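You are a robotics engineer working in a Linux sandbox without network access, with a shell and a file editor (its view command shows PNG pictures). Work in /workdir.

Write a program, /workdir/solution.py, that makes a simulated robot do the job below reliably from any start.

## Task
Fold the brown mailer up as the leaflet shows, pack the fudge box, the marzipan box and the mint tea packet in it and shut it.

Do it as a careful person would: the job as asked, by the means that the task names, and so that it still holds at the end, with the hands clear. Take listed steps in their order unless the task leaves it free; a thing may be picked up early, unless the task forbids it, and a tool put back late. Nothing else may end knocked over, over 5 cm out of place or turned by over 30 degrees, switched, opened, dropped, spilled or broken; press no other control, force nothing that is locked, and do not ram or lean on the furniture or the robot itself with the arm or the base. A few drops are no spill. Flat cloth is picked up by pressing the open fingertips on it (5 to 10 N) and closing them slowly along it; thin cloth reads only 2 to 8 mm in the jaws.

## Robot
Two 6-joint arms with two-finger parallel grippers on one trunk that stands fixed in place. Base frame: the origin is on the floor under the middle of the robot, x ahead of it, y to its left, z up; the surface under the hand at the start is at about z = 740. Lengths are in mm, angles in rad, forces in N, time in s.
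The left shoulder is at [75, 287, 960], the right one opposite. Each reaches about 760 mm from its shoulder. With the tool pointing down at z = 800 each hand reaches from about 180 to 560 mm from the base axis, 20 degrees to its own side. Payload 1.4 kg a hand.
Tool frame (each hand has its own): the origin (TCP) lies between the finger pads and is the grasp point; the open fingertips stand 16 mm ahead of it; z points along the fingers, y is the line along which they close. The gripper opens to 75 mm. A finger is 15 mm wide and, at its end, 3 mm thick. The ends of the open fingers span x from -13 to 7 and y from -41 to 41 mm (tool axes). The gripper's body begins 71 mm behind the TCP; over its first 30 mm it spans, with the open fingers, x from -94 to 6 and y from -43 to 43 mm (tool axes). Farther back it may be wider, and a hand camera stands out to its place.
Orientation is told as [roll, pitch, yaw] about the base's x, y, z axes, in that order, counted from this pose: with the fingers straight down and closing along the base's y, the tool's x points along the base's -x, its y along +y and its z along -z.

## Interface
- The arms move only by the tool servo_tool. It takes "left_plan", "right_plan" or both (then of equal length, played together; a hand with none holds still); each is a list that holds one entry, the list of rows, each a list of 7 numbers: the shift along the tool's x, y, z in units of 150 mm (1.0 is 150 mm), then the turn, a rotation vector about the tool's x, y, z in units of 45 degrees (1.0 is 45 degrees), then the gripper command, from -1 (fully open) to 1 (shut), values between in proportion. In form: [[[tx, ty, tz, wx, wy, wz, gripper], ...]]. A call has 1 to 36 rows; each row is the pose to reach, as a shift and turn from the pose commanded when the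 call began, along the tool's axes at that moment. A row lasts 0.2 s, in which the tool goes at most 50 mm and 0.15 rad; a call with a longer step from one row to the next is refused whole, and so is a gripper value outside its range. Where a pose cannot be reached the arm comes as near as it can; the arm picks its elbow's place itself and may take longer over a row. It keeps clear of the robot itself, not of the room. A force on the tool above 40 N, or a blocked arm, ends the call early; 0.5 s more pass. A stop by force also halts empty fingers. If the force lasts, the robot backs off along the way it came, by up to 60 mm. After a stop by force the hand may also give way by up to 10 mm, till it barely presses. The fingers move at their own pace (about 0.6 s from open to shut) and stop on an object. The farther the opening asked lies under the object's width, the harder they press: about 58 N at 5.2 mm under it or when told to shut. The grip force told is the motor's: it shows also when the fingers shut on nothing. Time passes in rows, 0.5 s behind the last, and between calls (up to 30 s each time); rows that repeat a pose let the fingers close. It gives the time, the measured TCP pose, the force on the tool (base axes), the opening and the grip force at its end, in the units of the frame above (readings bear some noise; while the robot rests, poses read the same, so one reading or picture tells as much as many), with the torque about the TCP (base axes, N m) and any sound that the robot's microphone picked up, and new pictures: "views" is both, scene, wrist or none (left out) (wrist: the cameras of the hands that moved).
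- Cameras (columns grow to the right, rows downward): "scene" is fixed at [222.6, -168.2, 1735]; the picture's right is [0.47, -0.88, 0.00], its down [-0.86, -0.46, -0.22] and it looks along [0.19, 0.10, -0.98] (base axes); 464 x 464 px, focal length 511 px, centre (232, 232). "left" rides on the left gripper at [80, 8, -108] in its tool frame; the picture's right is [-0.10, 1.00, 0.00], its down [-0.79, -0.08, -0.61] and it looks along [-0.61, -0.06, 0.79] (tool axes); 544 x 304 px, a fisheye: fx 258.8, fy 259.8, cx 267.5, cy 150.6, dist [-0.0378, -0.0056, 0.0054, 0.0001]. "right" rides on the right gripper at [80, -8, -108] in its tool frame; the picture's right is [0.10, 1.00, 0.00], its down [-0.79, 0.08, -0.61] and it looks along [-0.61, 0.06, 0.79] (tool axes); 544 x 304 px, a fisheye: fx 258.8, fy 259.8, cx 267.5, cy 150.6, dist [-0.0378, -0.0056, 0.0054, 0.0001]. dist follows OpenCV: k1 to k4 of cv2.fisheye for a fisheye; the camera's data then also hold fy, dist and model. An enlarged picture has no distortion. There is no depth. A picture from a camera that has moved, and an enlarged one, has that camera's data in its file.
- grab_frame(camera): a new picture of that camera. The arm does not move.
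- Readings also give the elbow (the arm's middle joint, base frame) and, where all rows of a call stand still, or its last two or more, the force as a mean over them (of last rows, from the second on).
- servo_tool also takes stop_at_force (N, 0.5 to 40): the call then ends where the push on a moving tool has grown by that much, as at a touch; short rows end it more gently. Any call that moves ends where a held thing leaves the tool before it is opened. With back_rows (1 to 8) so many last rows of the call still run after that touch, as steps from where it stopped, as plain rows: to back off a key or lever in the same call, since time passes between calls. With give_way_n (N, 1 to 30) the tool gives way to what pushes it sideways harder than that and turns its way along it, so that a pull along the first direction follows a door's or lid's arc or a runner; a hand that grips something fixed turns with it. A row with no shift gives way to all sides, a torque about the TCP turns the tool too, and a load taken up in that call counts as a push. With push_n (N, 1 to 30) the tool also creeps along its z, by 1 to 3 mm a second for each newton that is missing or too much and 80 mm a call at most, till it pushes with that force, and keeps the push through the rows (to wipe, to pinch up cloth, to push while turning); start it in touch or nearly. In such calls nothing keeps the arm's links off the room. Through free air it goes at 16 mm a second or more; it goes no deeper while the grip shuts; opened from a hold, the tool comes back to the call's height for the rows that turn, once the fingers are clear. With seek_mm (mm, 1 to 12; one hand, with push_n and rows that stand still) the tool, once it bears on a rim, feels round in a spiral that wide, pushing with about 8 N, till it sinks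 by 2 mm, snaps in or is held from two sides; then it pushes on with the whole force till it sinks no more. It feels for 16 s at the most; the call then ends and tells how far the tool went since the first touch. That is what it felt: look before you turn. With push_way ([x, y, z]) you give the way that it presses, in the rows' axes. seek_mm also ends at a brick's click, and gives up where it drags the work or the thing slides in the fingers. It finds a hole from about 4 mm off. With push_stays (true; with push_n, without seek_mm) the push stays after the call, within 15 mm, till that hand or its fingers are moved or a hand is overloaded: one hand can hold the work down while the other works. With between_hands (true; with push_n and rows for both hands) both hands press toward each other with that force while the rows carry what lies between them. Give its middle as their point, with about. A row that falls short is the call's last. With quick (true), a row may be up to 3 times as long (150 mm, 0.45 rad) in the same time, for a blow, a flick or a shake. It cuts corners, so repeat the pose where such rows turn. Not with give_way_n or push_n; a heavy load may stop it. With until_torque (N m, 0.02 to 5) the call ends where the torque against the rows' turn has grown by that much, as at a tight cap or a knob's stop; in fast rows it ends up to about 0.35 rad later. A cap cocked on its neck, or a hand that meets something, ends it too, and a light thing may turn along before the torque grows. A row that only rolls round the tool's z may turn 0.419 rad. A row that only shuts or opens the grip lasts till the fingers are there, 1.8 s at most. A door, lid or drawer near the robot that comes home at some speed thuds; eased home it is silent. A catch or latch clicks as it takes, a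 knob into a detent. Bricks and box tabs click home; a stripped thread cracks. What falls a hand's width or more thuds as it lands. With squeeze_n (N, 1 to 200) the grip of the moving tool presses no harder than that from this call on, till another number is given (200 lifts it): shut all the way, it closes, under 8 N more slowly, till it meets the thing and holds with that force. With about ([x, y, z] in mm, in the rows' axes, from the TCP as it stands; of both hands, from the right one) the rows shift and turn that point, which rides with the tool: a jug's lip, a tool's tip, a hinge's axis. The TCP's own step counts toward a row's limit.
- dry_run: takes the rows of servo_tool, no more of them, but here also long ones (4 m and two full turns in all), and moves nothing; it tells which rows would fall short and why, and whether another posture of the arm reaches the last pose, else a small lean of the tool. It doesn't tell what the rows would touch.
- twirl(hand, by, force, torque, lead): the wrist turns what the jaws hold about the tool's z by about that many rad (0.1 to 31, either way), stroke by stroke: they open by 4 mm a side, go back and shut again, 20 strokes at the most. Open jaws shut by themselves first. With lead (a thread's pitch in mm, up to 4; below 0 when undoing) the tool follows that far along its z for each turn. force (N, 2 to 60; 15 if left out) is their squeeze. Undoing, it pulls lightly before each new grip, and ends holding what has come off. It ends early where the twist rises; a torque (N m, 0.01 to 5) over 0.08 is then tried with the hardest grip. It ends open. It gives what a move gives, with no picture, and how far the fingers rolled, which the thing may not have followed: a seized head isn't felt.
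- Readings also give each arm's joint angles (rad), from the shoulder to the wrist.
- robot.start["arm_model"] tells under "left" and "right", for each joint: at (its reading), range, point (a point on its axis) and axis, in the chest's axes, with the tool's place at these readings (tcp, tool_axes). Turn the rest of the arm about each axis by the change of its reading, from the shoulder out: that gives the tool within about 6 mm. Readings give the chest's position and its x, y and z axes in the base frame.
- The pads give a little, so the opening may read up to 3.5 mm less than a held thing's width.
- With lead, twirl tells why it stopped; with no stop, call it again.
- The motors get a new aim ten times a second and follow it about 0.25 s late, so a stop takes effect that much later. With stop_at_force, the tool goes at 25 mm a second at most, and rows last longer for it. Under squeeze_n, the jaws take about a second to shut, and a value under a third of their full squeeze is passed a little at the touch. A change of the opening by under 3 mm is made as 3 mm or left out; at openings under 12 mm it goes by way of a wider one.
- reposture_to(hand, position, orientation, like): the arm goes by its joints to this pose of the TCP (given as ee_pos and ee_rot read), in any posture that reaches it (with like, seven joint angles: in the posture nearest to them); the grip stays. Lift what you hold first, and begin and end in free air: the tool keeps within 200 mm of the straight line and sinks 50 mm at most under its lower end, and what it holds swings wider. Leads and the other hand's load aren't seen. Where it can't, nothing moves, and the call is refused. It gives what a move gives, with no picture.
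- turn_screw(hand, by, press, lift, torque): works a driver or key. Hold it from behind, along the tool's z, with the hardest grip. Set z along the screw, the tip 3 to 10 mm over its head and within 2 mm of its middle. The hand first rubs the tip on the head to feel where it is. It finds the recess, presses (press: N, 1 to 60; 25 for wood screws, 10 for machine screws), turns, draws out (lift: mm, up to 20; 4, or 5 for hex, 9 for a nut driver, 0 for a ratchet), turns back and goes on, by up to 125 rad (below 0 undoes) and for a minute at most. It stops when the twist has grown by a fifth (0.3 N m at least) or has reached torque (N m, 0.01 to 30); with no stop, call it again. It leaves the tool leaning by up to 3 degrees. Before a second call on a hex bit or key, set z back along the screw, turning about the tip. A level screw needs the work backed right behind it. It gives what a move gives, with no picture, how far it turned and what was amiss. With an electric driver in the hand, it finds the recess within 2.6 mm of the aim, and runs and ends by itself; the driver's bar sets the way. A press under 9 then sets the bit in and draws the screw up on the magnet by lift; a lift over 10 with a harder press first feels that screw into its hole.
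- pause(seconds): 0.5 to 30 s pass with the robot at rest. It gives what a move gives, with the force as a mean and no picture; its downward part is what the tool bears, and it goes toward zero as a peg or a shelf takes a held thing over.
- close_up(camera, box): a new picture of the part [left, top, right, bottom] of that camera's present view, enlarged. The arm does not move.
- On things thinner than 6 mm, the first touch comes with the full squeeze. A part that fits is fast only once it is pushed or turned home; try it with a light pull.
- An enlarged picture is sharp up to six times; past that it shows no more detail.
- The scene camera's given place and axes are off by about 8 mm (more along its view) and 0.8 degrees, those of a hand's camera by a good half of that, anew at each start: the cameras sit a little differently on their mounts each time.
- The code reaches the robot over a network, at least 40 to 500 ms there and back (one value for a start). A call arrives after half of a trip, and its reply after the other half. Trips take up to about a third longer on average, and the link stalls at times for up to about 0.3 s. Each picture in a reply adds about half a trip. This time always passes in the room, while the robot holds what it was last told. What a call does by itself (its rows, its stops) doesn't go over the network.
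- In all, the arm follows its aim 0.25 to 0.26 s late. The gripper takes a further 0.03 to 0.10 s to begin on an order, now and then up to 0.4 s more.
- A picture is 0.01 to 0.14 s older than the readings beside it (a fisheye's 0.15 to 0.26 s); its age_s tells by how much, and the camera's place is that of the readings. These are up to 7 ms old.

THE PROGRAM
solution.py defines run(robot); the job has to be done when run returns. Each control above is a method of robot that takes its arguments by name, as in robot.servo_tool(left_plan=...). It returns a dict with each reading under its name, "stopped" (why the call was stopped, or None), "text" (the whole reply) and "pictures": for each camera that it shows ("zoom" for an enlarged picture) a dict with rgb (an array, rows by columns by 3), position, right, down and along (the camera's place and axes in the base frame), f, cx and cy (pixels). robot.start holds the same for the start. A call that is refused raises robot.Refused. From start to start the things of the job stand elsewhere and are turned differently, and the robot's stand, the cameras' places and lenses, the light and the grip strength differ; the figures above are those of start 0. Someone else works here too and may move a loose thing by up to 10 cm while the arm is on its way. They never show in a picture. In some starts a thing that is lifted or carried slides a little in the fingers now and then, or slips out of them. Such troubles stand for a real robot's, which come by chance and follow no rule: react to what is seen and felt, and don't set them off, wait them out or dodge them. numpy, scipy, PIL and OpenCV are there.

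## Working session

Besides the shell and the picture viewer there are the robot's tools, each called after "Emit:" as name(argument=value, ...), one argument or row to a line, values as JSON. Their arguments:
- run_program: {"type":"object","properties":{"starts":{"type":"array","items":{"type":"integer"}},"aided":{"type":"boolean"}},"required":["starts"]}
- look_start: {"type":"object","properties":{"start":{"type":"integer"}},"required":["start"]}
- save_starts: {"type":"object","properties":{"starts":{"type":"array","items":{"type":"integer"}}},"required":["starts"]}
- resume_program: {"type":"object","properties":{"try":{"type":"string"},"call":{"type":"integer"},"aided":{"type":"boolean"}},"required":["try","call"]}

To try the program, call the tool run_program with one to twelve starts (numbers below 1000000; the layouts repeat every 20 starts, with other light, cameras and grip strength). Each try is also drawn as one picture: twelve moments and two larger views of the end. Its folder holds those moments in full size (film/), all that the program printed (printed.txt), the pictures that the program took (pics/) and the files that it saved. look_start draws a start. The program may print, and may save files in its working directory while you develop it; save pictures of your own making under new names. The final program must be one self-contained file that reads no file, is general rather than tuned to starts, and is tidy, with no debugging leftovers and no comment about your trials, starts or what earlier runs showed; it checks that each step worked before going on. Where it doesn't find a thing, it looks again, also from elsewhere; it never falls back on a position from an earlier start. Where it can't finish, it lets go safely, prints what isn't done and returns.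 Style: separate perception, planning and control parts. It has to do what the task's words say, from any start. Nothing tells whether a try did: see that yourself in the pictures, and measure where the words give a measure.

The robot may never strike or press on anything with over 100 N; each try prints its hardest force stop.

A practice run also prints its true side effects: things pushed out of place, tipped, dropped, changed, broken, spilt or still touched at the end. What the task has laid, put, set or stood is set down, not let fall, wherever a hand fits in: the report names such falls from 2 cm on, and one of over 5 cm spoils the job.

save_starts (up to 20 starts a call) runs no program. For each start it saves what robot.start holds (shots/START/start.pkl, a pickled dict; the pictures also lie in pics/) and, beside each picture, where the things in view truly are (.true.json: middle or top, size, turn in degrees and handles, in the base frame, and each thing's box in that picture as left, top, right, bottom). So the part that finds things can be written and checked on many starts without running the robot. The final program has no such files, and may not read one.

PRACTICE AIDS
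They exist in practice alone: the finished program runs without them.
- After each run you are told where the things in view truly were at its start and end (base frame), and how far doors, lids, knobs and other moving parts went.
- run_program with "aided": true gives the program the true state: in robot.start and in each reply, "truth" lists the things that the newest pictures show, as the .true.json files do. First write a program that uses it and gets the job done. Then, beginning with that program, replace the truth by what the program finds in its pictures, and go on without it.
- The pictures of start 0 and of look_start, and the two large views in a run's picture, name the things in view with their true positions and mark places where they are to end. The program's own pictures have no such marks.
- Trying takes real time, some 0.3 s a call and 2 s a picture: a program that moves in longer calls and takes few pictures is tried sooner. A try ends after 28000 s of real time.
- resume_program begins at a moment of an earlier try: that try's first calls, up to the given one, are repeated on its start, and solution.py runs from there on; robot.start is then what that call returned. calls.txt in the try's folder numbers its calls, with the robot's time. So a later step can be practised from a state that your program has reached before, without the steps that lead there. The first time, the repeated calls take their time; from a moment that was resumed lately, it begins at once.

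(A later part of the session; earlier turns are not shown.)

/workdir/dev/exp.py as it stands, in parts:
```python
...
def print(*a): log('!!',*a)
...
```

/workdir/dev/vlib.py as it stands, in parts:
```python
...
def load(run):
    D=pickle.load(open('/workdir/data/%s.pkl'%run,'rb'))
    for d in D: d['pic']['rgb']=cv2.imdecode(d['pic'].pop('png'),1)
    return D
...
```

```bash
cd /workdir; ./lg 111_start7 150 6-6 | sed -n 12,34p | cut -c1-135; python3 - <<'E'
import json,glob
for s in (4,24,44,7,27,47):
    T=json.load(open(glob.glob(f'/workdir/shots/{s}/pics/*scene.true.json')[0])); T=[v for v in T.values() if isinstance(v,list) and v and isinstance(v[0],dict)][0]
    print(s,[(t['name'][:7],[round(x) for x in t['centre']],round(t['yaw'])) for t in T if t['name'] in('brown mailer','fudge box','marzipan box')])
E
grep -h "out of" runs/111_start2/log.txt runs/111_start10/log.txt runs/111_start7/log.txt | cut -c1-220
```

```text
111 L[-90 130 24] F[-1 2 4] w43 Lfe=-14
112 L[-51 123 17] F[-4 -1 0] w11/21 row 15 (left hand): limit at 43 N (the readings are from aft M[377 -80]-7 back=32 front=82
!! folding the left front ear: stopped in row 15 (left hand): the force on the tool passed its limit at 43 N (the readings are from aft
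113 L[-46 160 76] F[-1 0 -3] w35 Lfe=-2
114 R[-70 -61 84] F[-1 1 -4] w26
115 L[-41 210 175] F[-5 0 0] w75 R[-39 -209 171] F[-6 0 -2] w75
116 L[1 180 214] F[-4 2 -3] w75 R[2 -180 211] F[0 -1 -3] w75
117 L[-44 210 175] F[1 -1 2] w75 R[-41 -209 173] F[0 1 1] w75
S@117 n4 sh0.85 Lfe=-1~1.2 d[1 8]0.3 Rfe:-0/-5
118 R[-73 -56 77] F[1 -2 3] w36
 glance sh0.79/63 [1 -1 0] d[0 9]0.2 Rfe:-0/-5
119 R[-67 -31 27] F[-2 -4 3] w36
120 R[-65 -30 28] F[-3 -3 2] w2 M[375 -79]-7
121 R[-63 -30 28] F[0 1 0] w2 M[365 -79]-1
122 R[-70 -32 25] F[-1 -2 21] w2 M[363 -80]-1 front=84
123 R[-72 -33 23] F[-1 -1 22] w2
124 L[-91 150 93] F[1 1 2] w75
 glance sh0.89/69 [1 3 0] d[-1 5]0.0 Rfe:-0/-5
125 L[-76 138 50] F[2 -3 -2] w51 row 6 (left hand): limit at 51 N (the readings are from afte Lfe=23
!! folding the left front ear: stopped in row 6 (left hand): the force on the tool passed its limit at 51 N (the readings are from afte
126 L[-90 163 113] F[-1 -1 -3] w75 Lfe=18
127 R[-69 -61 83] F[-1 2 -3] w26
128 L[-39 212 171] F[-5 1 -2] w75 R[-40 -212 174] F[-5 1 -1] w75
4 [('brown m', [273, -35, 741], -98), ('fudge b', [462, 206, 749], -149), ('marzipa', [268, -323, 749], 18)]
24 [('brown m', [273, -35, 741], -98), ('fudge b', [462, 206, 749], -149), ('marzipa', [268, -323, 749], 18)]
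44 [('brown m', [273, -35, 741], -98), ('fudge b', [462, 206, 749], -149), ('marzipa', [268, -323, 749], 18)]
7 [('brown m', [377, -80, 741], -100), ('fudge b', [580, 123, 749], 114), ('marzipa', [288, -367, 749], 175)]
27 [('brown m', [377, -80, 741], -100), ('fudge b', [580, 123, 749], 114), ('marzipa', [288, -367, 749], 175)]
47 [('brown m', [377, -80, 741], -100), ('fudge b', [580, 123, 749], 114), ('marzipa', [288, -367, 749], 175)]
#24.7 L[-35. 283. 178.] F[ 1. -2.  2.] w75 R[ -68. -299.  181.] F[ 7. -3.  1.] w75    {'left hand out of reach, ap': "row 6 (row 6: the arm would meet the robot's body; short by 32.0 mm an"}
    raise Hindered(self.control.reading["stopped"] or "a pose is out of reach")
<run_path>.Hindered: a pose is out of reach
#192.3 L[21. 92. 22.] F[ 5. -2. -3.] w2   M[344. -62.]-1 {'left hand out of reach, ap': 'row 6 (row 6: the arm would meet the other arm; short by 8.0 mm and 0.'}
!! raising the back wall: a pose is out of reach
```

```bash
cd /workdir; for r in 106_start1 106_start3 089; do ./lg $r 125 5-5 | grep -A8 "w2 " | head -6; done; ls runs/111_start7/film
```

```text
146 L[-52 35 99] F[-2 0 1] w2 M[358 29]3 t38 front=12
147 L[-51 36 34] F[-2 1 3] w2 M[351 31]4 t1 front=100
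148 L[-32 31 21] F[1 0 9] w2 Lfe=-14 M[307 27]2 Rfe=-14 back=24 front=143
149 L[-48 38 30] F[4 -2 -2] w2 Lfe=-1 M[298 32]0 Rfe=-1 back=32 front=122
150 L[-68 38 34] F[1 -1 1] w2 M[360 31]0 back=34 front=88
151 L[-67 62 97] F[0 -2 -4] w34 M[366 30]0 front=84
103 L[-56 35 98] F[-3 0 0] w2 M[360 120]1 t38 back=38 front=11
104 L[-49 33 35] F[-3 0 2] w2 M[355 120]2 front=100
105 L[-34 31 22] F[2 -1 8] w2 Lfe=-16 M[302 118]2 Rfe=-16 back=22 front=144
106 L[-49 36 31] F[5 0 1] w2 Lfe=-4 M[295 123]0 Rfe=-4 back=29 front=122
107 L[-76 37 35] F[0 1 8] w2 M[348 123]-1 front=90
108 L[-76 61 100] F[-1 -2 -4] w34 M[362 122]0 back=31 front=83
00_0s.png
01_26s.png
02_47s.png
03_73s.png
04_103s.png
05_124s.png
06_161s.png
07_191s.png
08_243s.png
09_302s.png
10_357s.png
11_441s.png
```

```bash
cd /workdir && wc -l src/*.py && cat src/h_job.py
```

```text
   97 src/a_geometry.py
   72 src/b_mailer.py
   92 src/c_arm.py
  294 src/d_vision.py
  250 src/e_sight.py
  383 src/f_plan.py
  103 src/g_control.py
  180 src/h_job.py
  507 src/i_steps.py
 1978 total


# ---------------------------------------------------------------- control: hands and eyes at the mailer

HOLDS_CARD, ROLLED_WIDTH = 1.0, 11.5


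class Hindered(Exception):
    """An attempt has to be broken off; it may be made again."""


class Unfinished(Exception):
    """A step cannot be done."""


def named(side, angles):
    """Crease angles planned for the left side under their names for a side, and the other way round."""
    if side == "left":
        return dict(angles)
    return {re.sub("left|right", lambda word: OTHER[word[0]], name): angle for name, angle in angles.items()}


class Bench:
    """Moves the hands in the mailer's axes and looks at the mailer."""

    def __init__(self, robot):
        self.control = Control(robot)
        self.sight = Sight(self.control.errors)
        self.frame, self.home = on_table(WORK_X, 0, 0), None
        self.resting, self.locked = set(), set()

    @property
    def angles(self):
        return self.sight.belief.angles

    def near_hand(self):
        return "left" if self.frame[1, 3] > 0 else "right"

    def tool(self, hand):
        """The tool's pose in the mailer's axes, as the left hand would have it."""
        t = inverse(self.frame) @ self.control.tool(hand)
        return t if hand == "left" else MIRROR @ t @ MIRROR

    def move(self, plans, **options):
        """Leads the hands through keys in the base's axes."""
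        self.resting -= set(plans)
        if not self.control.move(plans, **options):
            raise Hindered(self.control.reading["stopped"] or "a pose is out of reach")

    def go_both(self, plans, **options):
        self.move({hand: [key.on_side(hand).moved(self.frame) for key in keys] for hand, keys in plans.items()}, **options)

    def go(self, hand, *keys, **options):
        self.go_both({hand: keys}, **options)

    def approach(self, hand, *keys):
        """Goes through free air to the last key and checks from there that the mailer lies as expected."""
        self.go(hand, *keys, step=40, hold=2, free=True, views="wrist")
        self.glance([hand])

    def grasp(self, hand, key, back=55):
        """Takes the card that a key's open jaws surround, coming along the fingers."""
        self.approach(hand, key.off(back=back + 65), key.off(back=back))
        self.go(hand, key, step=15)
        self.go(hand, key.off(width=0), hold=4, squeeze_n=200)
        self.check_hold(hand)

    def bear_down(self, hand, key):
        """Nears a pressing key from just above it and then feels for its force."""
        eased = key.moved(shift(3 * UP))
        self.go(hand, eased, step=5)
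        self.go(hand, eased, hold=4, push_n=-key.force[2])

    def check_hold(self, hand):
        if self.control.width(hand) < HOLDS_CARD:
            raise Hindered(f"the {hand} hand holds no card")

    def let_go(self, hand, width=34, back=70):
        key = Key(self.tool(hand), self.control.opening[hand])
        self.go(hand, key, key.off(width=width), key.off(width=width), key.off(back=back, width=width), free=True)

    def rest(self, *hands, views="none"):
        """Takes the hands up and out to where they overlook the mailer; one after the other if need be."""
        def go_out(movers):
            plans = {}
            for hand in movers:
                here = Key(self.tool(hand), self.control.opening[hand])
                plans[hand] = [here.off(v=25, z=np.clip(150 - here.t[2, 3], 0, None)), REST][hand in self.resting:]
            self.go_both(plans, step=45, hold=2, free=True, views=views)
            self.resting |= set(movers)

        try:
            go_out(hands)
        except Hindered:
            for hand in sorted(hands, key=lambda hand: -self.tool(hand)[2, 3]):
                go_out([hand])

    def get_clear(self, *hands):
        """Lets go of whatever the hands touch and draws them back."""
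        for hand in sorted(set(hands) - self.resting):
            self.control.resync(hand)
            try:
                self.let_go(hand, min(OPEN, self.control.width(hand) + 24))
            except Hindered:
                pass

    def shots(self, hands):
        return [self.sight.shot(hand, self.control.picture(hand), self.control.measured(hand)) for hand in hands]

    def shots_from(self, lookout):
        self.go_both({hand: [lookout] for hand in SIDE}, step=45, hold=2, free=True, views="wrist")
        return self.shots(SIDE)

    def follow_belief(self):
        box = self.sight.belief.box
        self.frame = shift(box[:3, 3]) @ turn(UP, yaw_of(box))

    def glance(self, hands, slide=3.0):
        prior = self.sight.belief.assuming(self.folded_creases(), 2, slide=slide)
        fit = self.sight.refine(self.shots(hands), prior)
        if fit.against > 12 and fit.share < 0.45:
            raise Hindered("the mailer is not where it was")
        self.follow_belief()

    def folded_creases(self):
        return {name: angle for name, angle in self.angles.items() if abs(angle) > 5 and name not in self.locked}

    def lock(self, angles):
        self.locked |= set(angles)
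        self.sight.adopt(self.sight.belief.knowing(angles))

    def survey(self, outcomes=({},), measure=(), slide=8.0):
        """Finds out which outcome came about and where the mailer is; looks from elsewhere while that is unclear."""
        self.rest(*SIDE, views="wrist")
        shots = self.shots(SIDE)
        before = self.sight.belief.assuming(self.folded_creases(), 3, slide=slide)
        priors = [before.assuming(outcome) for outcome in outcomes]
        for lookout in [None] + OTHER_LOOKOUTS:
            shots += self.shots_from(lookout) if lookout else []
            best, *rivals = self.sight.ranked(shots, priors)
            rivals = [rival for rival in rivals if any(abs(rival.angles[name] - best.angles[name]) > 8 for name in measure)]
            if (best.share > GOOD_SHARE and all(best.doubt(name) < 3.5 for name in measure)
                    and all(rival.score < best.score - 6 for rival in rivals)):
                break
        if not self.resting:
            self.rest(*SIDE)
        if best.share < 0.55:
            raise Unfinished("the mailer cannot be made out")
        self.sight.adopt(best)
        self.follow_belief()

    def calibrate(self):
        """Finds the blank, and learns from views of it how the hands and their cameras truly lie."""
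        control, sight, seen = self.control, self.sight, []

        def note():
            for hand in SIDE:
                seen.append((hand, control.picture(hand), control.measured(hand)))
                sight.learn_camera(*seen[-1], control.width(hand))
            return [sight.shot(*view) for view in seen[-2:]]

        for lookout in [None, REST] + OTHER_LOOKOUTS:
            if lookout:
                self.shots_from(lookout)
            if sight.find_blank(note()):
                break
        else:
            raise Unfinished("the blank was not found")
        self.frame = on_table(*np.clip(sight.belief.box[:2, 3], (330, -90), (370, 130)), 0)
        for lookout in [REST] + CALIBRATION_LOOKOUTS:
            self.shots_from(lookout)
            note()
        self.resting = set(SIDE)
        shots = [sight.shot(*view) for view in seen]
        sight.adopt(Belief.at_start(sight.belief.box).assuming(slide=10))
        for pair in zip(shots[::2], shots[1::2]):
            if sight.refine(pair, sight.belief).share <= GOOD_SHARE:
                sight.refine(pair, sight.belief.searched(pair))
        self.follow_belief()
        sight.spot_items(shots, ITEMS)
```

```bash
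cd /workdir && cat src/i_steps.py
```

```text
# ---------------------------------------------------------------- control: the job's steps

ROLLED = {"back ear": 90, "front ear": 90, "outer": 90, "top": 84, "inner": 96}


def each(crease, *angles, **others):
    """Outcomes that differ in one crease's angle."""
    return [{crease: angle, **others} for angle in angles]


class Job(Bench):
    """The steps of the job. Each is attempted, checked by sight and attempted again if need be."""

    def __init__(self, robot):
        super().__init__(robot)
        self.packed = {}

    def attempt(self, what, action):
        try:
            action()
        except Hindered as trouble:
            print(f"{what}: {trouble}")
            self.get_clear(*SIDE)

    def achieve(self, what, done, action, outcomes=lambda: [{}], measure=(), tries=5):
        for _ in range(tries):
            if done():
                return
            self.attempt(what, self.square_up if self.has_strayed() else action)
            self.survey(outcomes(), measure)
        if not done():
            raise Unfinished(what)

    def lies_at(self, goal, slack=15.0):
        off = inverse(goal) @ self.frame
        return np.hypot(*off[:2, 3]) < slack and abs(yaw_of(off)) < slack / 3

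    def toward(self, hand, x=None, y=None):
        """The motion, in a hand's planning axes, that brings the mailer square to a place."""
        here = self.frame[:3, 3]
        motion = inverse(self.frame) @ on_table(here[0] if x is None else x, here[1] if y is None else y, 0)
        return motion if hand == "left" else MIRROR @ motion @ MIRROR

    def shifted(self, hand, motion):
        motion = motion if hand == "left" else MIRROR @ motion @ MIRROR
        self.frame = self.frame @ motion
        self.home = None if self.home is None else self.frame
        self.sight.adopt(self.sight.belief.assuming(box=self.sight.belief.box @ motion, slide=4))

    def has_strayed(self):
        return self.home is not None and not self.lies_at(self.home, 36) and max(self.angles["lid"], self.angles["base"]) < 15

    def square_up(self):
        if self.angles["front"] < 60:
            return self.slide_blank(self.home)
        hand = self.near_hand()
        self.hold_front_wall(hand, self.angles["front"], 3, self.home[1, 3])
        self.let_go(hand)

    # -- room to work

    def make_room(self):
        goal = on_table(np.clip(self.frame[0, 3], *FLAT_X), np.clip(self.frame[1, 3], *WORK_Y), 0)
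        self.find_items(ITEMS)
        for name in ITEMS:
            self.put_aside(name, goal)
        self.achieve("sliding the blank square", lambda: self.lies_at(goal), lambda: self.slide_blank(goal))
        self.home = goal

    def slide_blank(self, goal):
        press, plans = 8, {}
        self.go_both({hand: [slide_key(120), slide_key(10)] for hand in SIDE}, free=True)
        for hand in SIDE:
            self.bear_down(hand, slide_key(0, press))
            plans[hand] = drag_keys(*(frame @ slide_key(3).on_side(hand).t for frame in (self.frame, goal)), press)
        self.move(plans, step=10, push_n=press)
        self.shifted("left", inverse(self.frame) @ goal)
        self.go_both({hand: [slide_key(8), slide_key(70)] for hand in SIDE}, free=True)

    # -- ears, back wall and front wall

    def fold_back_ear(self, hand):
        ear = f"{hand} back ear"
        self.achieve(f"folding the {ear}", lambda: self.angles[ear] > 76, lambda: self.work_back_ear(hand),
                     lambda: each(ear, 0, 12, 25, 45, 65, 85), [ear], tries=7)

    def pin(self, hand, place):
        self.approach(hand, press_key(place, 120).off(v=30), press_key(place, 60))
        self.go(hand, press_key(place, 10), press_key(place, 3, 3), step=12)
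        self.bear_down(hand, press_key(place, 0, 22))

    def unpin(self, hand, place):
        self.go(hand, press_key(place, 5), press_key(place, 50).off(v=10), free=True)

    def work_back_ear(self, hand):
        angle = self.angles[f"{hand} back ear"]
        self.pin(OTHER[hand], (75, 60))
        if angle < 11:
            self.lift_back_ear(hand)
        else:
            self.sweep_back_ear(hand, angle)
        self.unpin(OTHER[hand], (75, 60))

    def lift_back_ear(self, hand):
        keys = ear_lift()
        start = keys[0]

        def beside(v, z, force):
            return Key(start.off(v=v, z=z).t, start.width, force, start.at)

        def contact():
            return apply(self.tool(hand) @ inverse(start.t), start.at) - start.at

        self.approach(hand, start.off(v=30, z=120), start.off(v=10, z=50))
        self.go(hand, start.off(v=10, z=10), step=20)
        self.go(hand, beside(10, -1, -4 * UP), step=5)
        table = contact()[2] + 0.12 * (self.control.force(hand)[2] - 3)
        self.go(hand, beside(3, table, -5 * UP), beside(0, table, (0, -11, -7)), step=6)
        keys = [key.moved(shift(0, contact()[1], table)) for key in keys]
        self.go(hand, *keys, step=10, hold=10)
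        self.go(hand, keys[-3].off(v=8), keys[-3].off(v=35, z=10), keys[-3].off(v=45, z=70), step=15, free=True)

    def sweep_back_ear(self, hand, angle):
        keys = ear_sweep(angle, 148)
        self.approach(hand, keys[0].off(v=40, z=120), keys[0].off(v=22, z=45))
        self.go(hand, keys[0].off(v=20), keys[0], step=8)
        self.go(hand, *keys[1:], step=10, hold=25)
        self.go(hand, keys[-3], keys[-4].off(v=18), keys[-4].off(v=45, z=70), free=True)

    def fold_back_wall(self):
        def outcomes():
            return each("back", 0, 20, 32, 45, base=0) + [{"back": a, "base": a} for a in (15, 28, 42)]

        self.achieve("raising the back wall", lambda: self.angles["back"] > 33, self.raise_back_wall, outcomes, ["back"])

    def take_back_ear(self, hand, u):
        self.grasp(hand, ear_grip(named(hand, self.angles), u), back=50)
        return carried(self.tool(hand), BACK_EAR, named(hand, self.angles))

    def raise_back_wall(self):
        """One hand pins the base while the other pulls the wall up by its ear."""
        holder, wall = self.near_hand(), self.angles["back"]
        hand, limit = OTHER[holder], min(wall, 44) + 30
        self.pin(holder, (0, 30))
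        self.sight.adopt(self.sight.belief.assuming({"base": 0}, 1))
        grip = self.take_back_ear(hand, 83)
        turning = [back_wall_key(grip, *row, limit) for row in ((wall + 15, 0, 4), (limit, 4, 7))]
        self.go(hand, *turning, step=6)
        self.check_hold(hand)
        pulls = [(angle, pull) for angle, pull in ((36, 13), (46, 15), (58, 14), (70, 12), (84, 9)) if angle > limit]
        self.go(hand, *(back_wall_key(grip, angle, 10, pull, limit) for angle, pull in pulls), step=4, hold=6,
                squeeze_n=26, push_n=10)
        self.control.pause(5)
        self.go(hand, back_wall_key(grip, 70, 3, 0, limit), back_wall_key(grip, 52, 0, 0, limit - 15), step=8)
        self.let_go(hand)
        self.unpin(holder, (0, 30))

    def fold_front_wall(self):
        def outcomes():
            back = self.angles["back"]
            return each("front", 0, 30, 55, 70, 83, base=0) + each("front", 0, 20, base=back)

        self.achieve("folding the front wall", lambda: self.angles["front"] > 78, self.work_front_wall, outcomes,
                     ["front", "base"], tries=7)

    def work_front_wall(self):
        hand, tilt, wall, back = self.near_hand(), self.angles["base"], self.angles["front"], self.angles["back"]
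        if tilt + wall < 30:
            self.approach(hand, lid_down_key(back, 30).off(u=-20, z=60), lid_down_key(back, 25))
            self.go(hand, *(lid_down_key(angle) for angle in np.linspace(back, 6, 4)), step=10)
            self.go(hand, lid_down_key(6).off(z=130), free=True)
            return
        self.grasp(hand, front_grip(tilt, wall, 45), back=60)
        raising = [(0.85 * tilt, 25, 0.2), (0.55 * tilt, 48, 0.35), (3 + 0.1 * tilt, 72, 0.5)]
        self.go(hand, *(front_wall_key(*row) for row in raising + [(2, 100, 0.6)] if row[1] > wall), step=15)
        self.check_hold(hand)
        self.shifted(hand, self.toward(hand, OVERFOLD_X))
        self.go(hand, front_wall_key(2, 118, 0.7), front_wall_key(0, 130, 0.75), front_wall_key(0, 144, 0.85), hold=28)
        self.check_hold(hand)
        self.go(hand, front_wall_key(1, 120, 0.5))
        self.shifted(hand, self.toward(hand, WORK_X))
        self.go(hand, front_wall_key(2, 105, 0.3), front_wall_key(1, 86, 0))
        self.let_go(hand)

    def hold_front_wall(self, hand, wall, press, y=None):
        """Grips the front wall, sets the mailer square and bears down on it."""
        self.grasp(hand, front_grip(0, self.angles["front"], 36, 28, 28, 28))
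        t = carried(self.tool(hand), "front", self.angles)({"front": wall})
        self.shifted(hand, self.toward(hand, WORK_X, y))
        self.go(hand, Key(t, 0).off(z=3), step=15)
        self.bear_down(hand, Key(t, 0, -press * UP, (-BASE_U, 28, 0)))
        self.check_hold(hand)

    def fold_front_ear(self, hand):
        ear = f"{hand} front ear"
        self.achieve(f"folding the {ear}", lambda: self.angles[ear] > 76, lambda: self.sweep_front_ear(hand),
                     lambda: each(ear, 0, 30, 55, 70, 85), [ear])

    def sweep_front_ear(self, hand):
        keys = front_ear_sweep(self.angles[f"{hand} front ear"], 136)
        self.hold_front_wall(OTHER[hand], 85, 22)
        self.approach(hand, keys[0].off(back=130, width=OPEN), keys[0].off(back=70, width=OPEN))
        self.go(hand, keys[0].off(back=60), keys[0], step=20)
        self.go(hand, *keys[1:], step=12, hold=25)
        self.check_hold(OTHER[hand])
        clear = front_ear_sweep(60, 146)[0]
        self.go(hand, keys[-2], front_ear_sweep(100, 146)[0], clear, clear.off(v=30, z=70), step=15, free=True)
        self.let_go(OTHER[hand])

    # -- side walls

    def is_rolled(self, side):
        return self.angles[f"{side} outer"] > 80 and self.angles[f"{side} top"] + self.angles[f"{side} inner"] > 165

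    def side_outcomes(self, side):
        rolled = {"back": 90, "front": 89, **{f"left {part}": angle for part, angle in ROLLED.items()}}
        sprung = [{"left outer": outer, "left top": top, "left inner": inner}
                  for outer, top, inner in ((0, 0, 0), (20, 5, 5), (45, 10, 5), (45, 45, 25), (48, 50, 50))]
        return [named(side, outcome) for outcome in [rolled] + sprung]

    def roll_side(self, side):
        clicks = self.control.clicks
        self.achieve(f"rolling the {side} wall", lambda: self.is_rolled(side), lambda: self.roll(side),
                     lambda: self.side_outcomes(side), [f"{side} outer"], tries=6)
        self.lock({f"{side} {part}": angle for part, angle in ROLLED.items()})
        if self.is_rolled(OTHER[side]):
            self.lock({"base": 0, "front": 89.5, "back": 90})
        for _ in range(2):
            if self.control.clicks < clicks + 2:
                self.attempt(f"pressing the {side} wall home", lambda: (self.clamp(side), self.press_home(side)))
                self.survey()

    def hold_back_wall(self, hand):
        """Grips a back ear and holds the back wall upright; returns the holder, and the key that eases the wall back."""
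        wall = self.angles["back"]
        grip, limit = self.take_back_ear(hand, 94), min(wall, 44) + 40

        def key(angle, press, pull, limit=limit):
            return back_wall_key(grip, angle, press, pull, limit).moved(shift(3 * UP))

        rows = [(wall + 3, 5, 1), (60, 10, 3), (72, 13, 5), (limit, 15, 6)]
        self.go(hand, *(key(*row) for row in rows if row[0] > wall), step=6)
        self.check_hold(hand)
        self.go(hand, key(90, 20, 8), step=5, hold=8, squeeze_n=26, push_n=20)
        self.go(hand, key(90, 20, 8), hold=3, squeeze_n=200)
        self.check_hold(hand)
        return Holder(key(87, 0, 0, limit - 4).t, (BASE_U, 85, 0), 20, 0.75), key(72, 3, 0, limit - 15)

    def clamp(self, hand):
        """Grips a rolled wall."""
        key = clamp_key(width=40)
        self.approach(hand, key.off(z=140), key.off(z=70))
        self.go(hand, key, step=15)
        self.go(hand, key.off(width=0), hold=4, squeeze_n=200)
        self.check_hold(hand)

    def squeeze_wall(self, hand):
        """Shuts the jaws till the inner wall lies against the outer one; lifts a little if its tabs catch on the base."""
        for lift in (0, 4, 8, 4):
            keys = [key.moved(shift(lift * UP)) for key in (clamp_key(20, push=5), clamp_key(push=3))]
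            self.go(hand, *keys, hold=6, squeeze_n=200)
            if self.control.width(hand) < ROLLED_WIDTH:
                return
        raise Hindered("the inner wall does not come upright")

    def press_home(self, hand):
        """With the jaws lightly round a rolled wall, the palm presses on it till its two tabs click."""
        clicks = self.control.clicks
        self.go(hand, clamp_key(), hold=3, squeeze_n=12)
        for depth in range(1, 17):
            self.go(hand, clamp_key(press=min(3 * depth, 24)).moved(shift(-depth * UP)))
            if self.control.clicks > clicks + 1 or np.linalg.norm(self.control.force(hand)) > 34:
                break
        self.go(hand, clamp_key(), hold=3, squeeze_n=200)
        self.let_go(hand, 30, 90)

    def roll(self, hand):
        holder, sweep, clicks = OTHER[hand], roll_sweep(), self.control.clicks
        if self.angles["base"] > 10:
            return self.go(self.near_hand(), *rocking_keys(), step=20, free=True)
        if self.angles["back"] < 30:
            return self.raise_back_wall()
        if self.is_rolled(holder):
            self.clamp(holder)
            holding, easing = Holder(self.tool(holder), (10, 85, 0), 18, 0), None
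        else:
            holding, easing = self.hold_back_wall(holder)
        try:
            self.go(hand, sweep[0].off(v=45, z=100), sweep[0].off(v=33), step=40, free=True)
            self.go(holder, holding.key(tilt=9))
            self.go(hand, sweep[0], step=12)
            self.go(holder, holding.key(push=4, prop=0.9))
            self.check_hold(holder)
            self.go(hand, *sweep[1:], step=12)
            self.check_hold(holder)
            self.go(hand, *roll_over(), step=10)
            self.squeeze_wall(hand)
            self.press_home(hand)
        except Hindered as trouble:
            print(f"rolling the {hand} wall: {trouble}")
            self.get_clear(hand)
        if easing and self.control.clicks == clicks:
            self.go(holder, easing, step=8)
        self.let_go(holder, 30, 90)

    # -- the items

    def find_items(self, names):
        """Looks about for items that have not been seen."""
        for lookout in ITEM_LOOKOUTS:
            missing = [name for name in names if name not in self.sight.items]
            if missing:
                self.sight.spot_items(self.shots_from(lookout), missing)
        if not self.resting:
            self.rest(*SIDE)
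        for name in set(names) - set(self.sight.items):
            raise Unfinished(f"the {name} was not found")

    def place_of(self, name):
        self.find_items([name])
        return self.sight.items[name]

    def fetch(self, name, hand, carriage):
        """Takes an item after a close look at it and brings it along its route."""
        seen, expected = self.sight.items, carriage.route[0]
        if OTHER[hand] not in self.resting:
            self.rest(OTHER[hand])
        del seen[name]
        above = Key(expected @ carriage.grip, OPEN)
        self.move({hand: [above.off(z=170), above.off(z=60, back=25)]}, step=45, hold=2, free=True, views="wrist")
        if not self.sight.spot_items(self.shots([hand]), [name]) or distance(seen[name], expected) > 20:
            raise Hindered("it is not where it was")
        place = seen.pop(name)
        place = place @ turn(UP, 180 * (abs(yaw_of(inverse(expected) @ place)) > 90))
        key = Key(place @ carriage.grip, min(OPEN, ITEMS[name][1] + 26))
        self.move({hand: [key.off(z=30), key.off(z=2)]}, step=14)
        self.move({hand: [key.off(z=2, width=0)]}, hold=5, squeeze_n=10)
        self.carry(name, hand, [key.off(z=CARRY_Z, width=0)], step=15)
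        self.carry(name, hand, [Key(t @ carriage.grip, 0) for t in carriage.route[2:]], step=30)

    def carry(self, name, hand, keys, **options):
        """Leads a held item through keys; if it is held up on the way, it is set down where it is."""
        arrived = self.control.move({hand: keys}, through_slips=False, **options)
        if abs(self.control.width(hand) - ITEMS[name][1]) > 6:
            raise Hindered("it is not in the hand")
        if not arrived:
            here = Key(self.control.tool(hand), 0)
            self.control.move({hand: [here.off(z=TABLE_Z + 6 - apply(here.t, TIP)[2])]}, step=8, stop_at_force=14)
            raise Hindered("it was held up on its way")

    def best_move(self, name, box, areas, obstacles):
        """The hand and the carriage that bring an item to the handiest free place; None if there is no such place."""
        place = self.place_of(name)
        hand, spots = hand_beside(box, place), free_spots(name, self.sight.items, box, areas)
        carriages = [best_carriage(self.control.arms[hand], place, spot, obstacles, FETCHING_PITCHES)
                     for spot in spots[:3] + spots[3::8]]
        return (hand, max(carriages, key=lambda way: way.feasible or way.merit)) if spots else None

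    def set_down(self, name, hand, carriage):
        self.fetch(name, hand, carriage)
        spot = shift(-CARRY_Z * UP) @ carriage.route[-1]
        end = Key(spot @ carriage.grip, 0)
        self.carry(name, hand, [end.off(z=2)], step=10)
        self.move({hand: [end.off(z=2, width=ITEMS[name][1] + 16)] * 2 + [end.off(z=90, width=OPEN)]}, free=True)
        self.sight.items[name] = spot

    def put_aside(self, name, goal):
        """Moves an item that is in the way, or that the upright lid would screen."""
        def move():
            place, areas = self.place_of(name), work_areas(self.frame, goal)
            screened = place[0, 3] > WORK_X and not packing_carriage(self.control.arms, place, on_table(WORK_X, goal[1, 3], 0))[1].feasible
            return (screened or in_the_way(name, place, areas)) and self.best_move(name, goal, areas, np.zeros((0, 3)))

        self.achieve(f"putting the {name} aside", lambda: not move(), lambda: self.set_down(name, *move()))

    def pack(self, name):
        hand, carriage = packing_carriage(self.control.arms, self.place_of(name), self.frame)
        move = not carriage.feasible and self.best_move(name, self.frame, [], apply(self.frame, TRAY_RIM))
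        if move and move[1].merit > carriage.merit:
            return self.set_down(name, *move)
        self.fetch(name, hand, carriage)
        side, (v, floor) = SIDE[hand], free_slot(name, self.packed.values())
        roll = 8 * np.sign(v) * (abs(v) > 20)

        def over(u, v, z, roll=0):
            return Key(self.frame @ shift(u, v, CARD + z) @ turn(X, roll) @ carriage.grip, 0)

        self.carry(name, hand, [over(GATE_U, side * 160, CARRY_Z), over(-22, side * 155, 76), over(-15, v, 76), over(0, v, 68)])
        end = over(2, v, floor + 3 + abs(roll) * 0.35, roll)
        self.carry(name, hand, [over(2, v, 35, roll), end], step=12)
        end = end.off(width=ITEMS[name][1] + 6)
        self.move({hand: [end]}, hold=2)
        self.move({hand: [end.off(back=50), end.off(back=110)]}, free=True)

    def is_packed(self, name):
        """Looks into the tray for an item that is not known to lie elsewhere."""
        if name not in self.packed and name not in self.sight.items:
            hand = self.near_hand()
            self.go(hand, TRAY_LOOKOUT, step=45, hold=2, free=True, views="wrist")
            span = self.sight.span_in_tray(name, self.shots([hand])[0])
            self.packed.update({name: span} if span else {})
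            self.rest(hand)
        return name in self.packed

    def pack_items(self):
        for name in sorted(SLOTS, key=lambda item: not packing_carriage(self.control.arms, self.place_of(item), self.frame)[1].feasible):
            self.achieve(f"packing the {name}", lambda: self.is_packed(name), lambda: self.pack(name), tries=7)

    # -- flap, wings and lid

    def fold_flap(self):
        self.achieve("folding the tuck flap", lambda: self.angles["flap"] > 45, self.bend_flap,
                     lambda: [{"lid": 0, "flap": flap} for flap in (0, 30, 55)], ["flap", "lid"])

    def bend_flap(self):
        hand, holder = "left", "right"
        self.hold_front_wall(holder, self.angles["front"], 18, 30)
        self.grasp(hand, flap_grip(self.angles["lid"], self.angles["flap"], 40), back=50)
        self.go(hand, flap_grip(-8, 30, 0, 0.3, 4), flap_grip(-18, 70, 0, 0.4, 6), flap_grip(-30, 100, 0, 0.5, 7), hold=25)
        self.go(hand, flap_grip(-10, 75, 0, 0.2, 1), flap_grip(12, 54, 0, 0, -2))
        self.let_go(hand)
        self.let_go(holder)

    def fold_wing(self, hand):
        wing = f"{hand} wing"
        self.achieve(f"folding the {wing}", lambda: self.angles[wing] > 93, lambda: self.sweep_wing(hand),
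                     lambda: each(wing, 0, 35, 60, 80, 100), [wing])

    def sweep_wing(self, hand):
        self.hold_front_wall(OTHER[hand], self.angles["front"], 18, 30 * SIDE[hand])
        keys = wing_sweep(self.angles["lid"], self.angles[f"{hand} wing"])
        self.go(hand, keys[0].off(v=60, z=130), keys[0].off(v=40), keys[0], free=True)
        self.go(hand, *keys[1:], step=12, hold=25)
        opened = wing_key(self.angles["lid"], 100, 56, 0)
        self.go(hand, keys[-3], opened, opened.off(v=50, z=10), free=True)
        self.let_go(OTHER[hand])

    def is_shut(self):
        """Looks from low beside the mailer, where even a slightly raised lid stands out."""
        if self.angles["lid"] > 76:
            self.go("left", LID_LOOKOUT, step=40, hold=2, free=True, views="wrist")
            self.sight.refine(self.shots(["left"]), self.sight.belief.knowing({"flap": 89}).assuming({"lid": 91}, 4, slide=2))
            self.rest("left")
        return self.angles["lid"] > 84

    def shut_lid(self):
        def outcomes():
            return [{"lid": lid, "flap": flap} for lid, flap in ((0, 55), (15, 58), (30, 60), (50, 64), (70, 100), (90, 88))]

        self.achieve("shutting the lid", self.is_shut, self.tuck, outcomes, ["lid"])

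    def tuck(self):
        hand, stop, lid, flap = "left", "right", self.angles["lid"], self.angles["flap"]
        if lid < 64:
            above = tuck_key(lid, flap, flap, gap=14).off()
            self.approach(hand, above.off(z=60), above)
            rows = [(lid + 2, flap + 4)] + [row for row in ((12, flap + 16), (30, flap + 18), (44, flap + 20)) if row[0] > lid + 2]
            self.go(hand, *(tuck_key(*row, flap) for row in rows), step=10)
            self.go(stop, backstop_key(40).off(v=120, z=120), backstop_key(25).off(z=60), backstop_key(10), free=True)
            self.go(stop, backstop_key(2), step=6)
            keys = [pinch_key(angle, bend, flap, slack) for angle, bend, slack in
                    ((46, 90, 10), (47, 100, 10), (48, 110, 8), (52, 112, 2), (58, 112, 1), (64, 112, 1), (69, 112, 1))]
            keys += [lid_key(70, 8, 20, 56, 6), lid_key(72, 8, 12, 64, 2), lid_key(75, 8, 6)]
            for key in keys:
                self.go_both({hand: [key], stop: [backstop_key(0, max(key.force[0] - 2, 0))]}, step=6, hold=0)
            self.go(stop, backstop_key(15), backstop_key(25).off(z=70))
            self.rest(stop)
        else:
            self.approach(hand, lid_key(lid, 0).off(z=90), lid_key(lid, 0).off(z=40))
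        self.go(hand, lid_key(82, 9, 0), lid_key(90, 10), step=5)
        self.go(hand, lid_key(90, 20), step=5, hold=25)
        self.go(hand, lid_key(88, 0), lid_key(88, 0).off(z=60), step=6, free=True)

    def withdraw(self, refusal):
        try:
            self.get_clear(*SIDE)
            self.rest(*SIDE)
        except (Hindered, refusal) as trouble:
            print(f"The hands could not be drawn back: {trouble}")

    def steps(self):
        return [("find the blank", self.calibrate), ("make room", self.make_room),
                ("fold the left back ear", lambda: self.fold_back_ear("left")),
                ("fold the right back ear", lambda: self.fold_back_ear("right")),
                ("raise the back wall", self.fold_back_wall), ("raise the front wall", self.fold_front_wall),
                ("fold the left front ear", lambda: self.fold_front_ear("left")),
                ("fold the right front ear", lambda: self.fold_front_ear("right")),
                ("roll the first side wall", lambda: self.roll_side(self.near_hand())),
                ("roll the second side wall", lambda: self.roll_side("right" if self.is_rolled("left") else "left")),
                ("pack the items", self.pack_items), ("fold the tuck flap", self.fold_flap),
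                ("fold the right wing", lambda: self.fold_wing("right")),
                ("fold the left wing", lambda: self.fold_wing("left")), ("shut the lid", self.shut_lid)]


def run(robot):
    job = Job(robot)
    steps = job.steps()
    for index, (_, step) in enumerate(steps):
        try:
            step()
        except (Unfinished, Hindered, robot.Refused) as trouble:
            print(f"Giving up ({trouble}). Not done: " + ", ".join(what for what, _ in steps[index:]))
            job.withdraw(robot.Refused)
            return
    print("The mailer is folded, packed and shut.")
```

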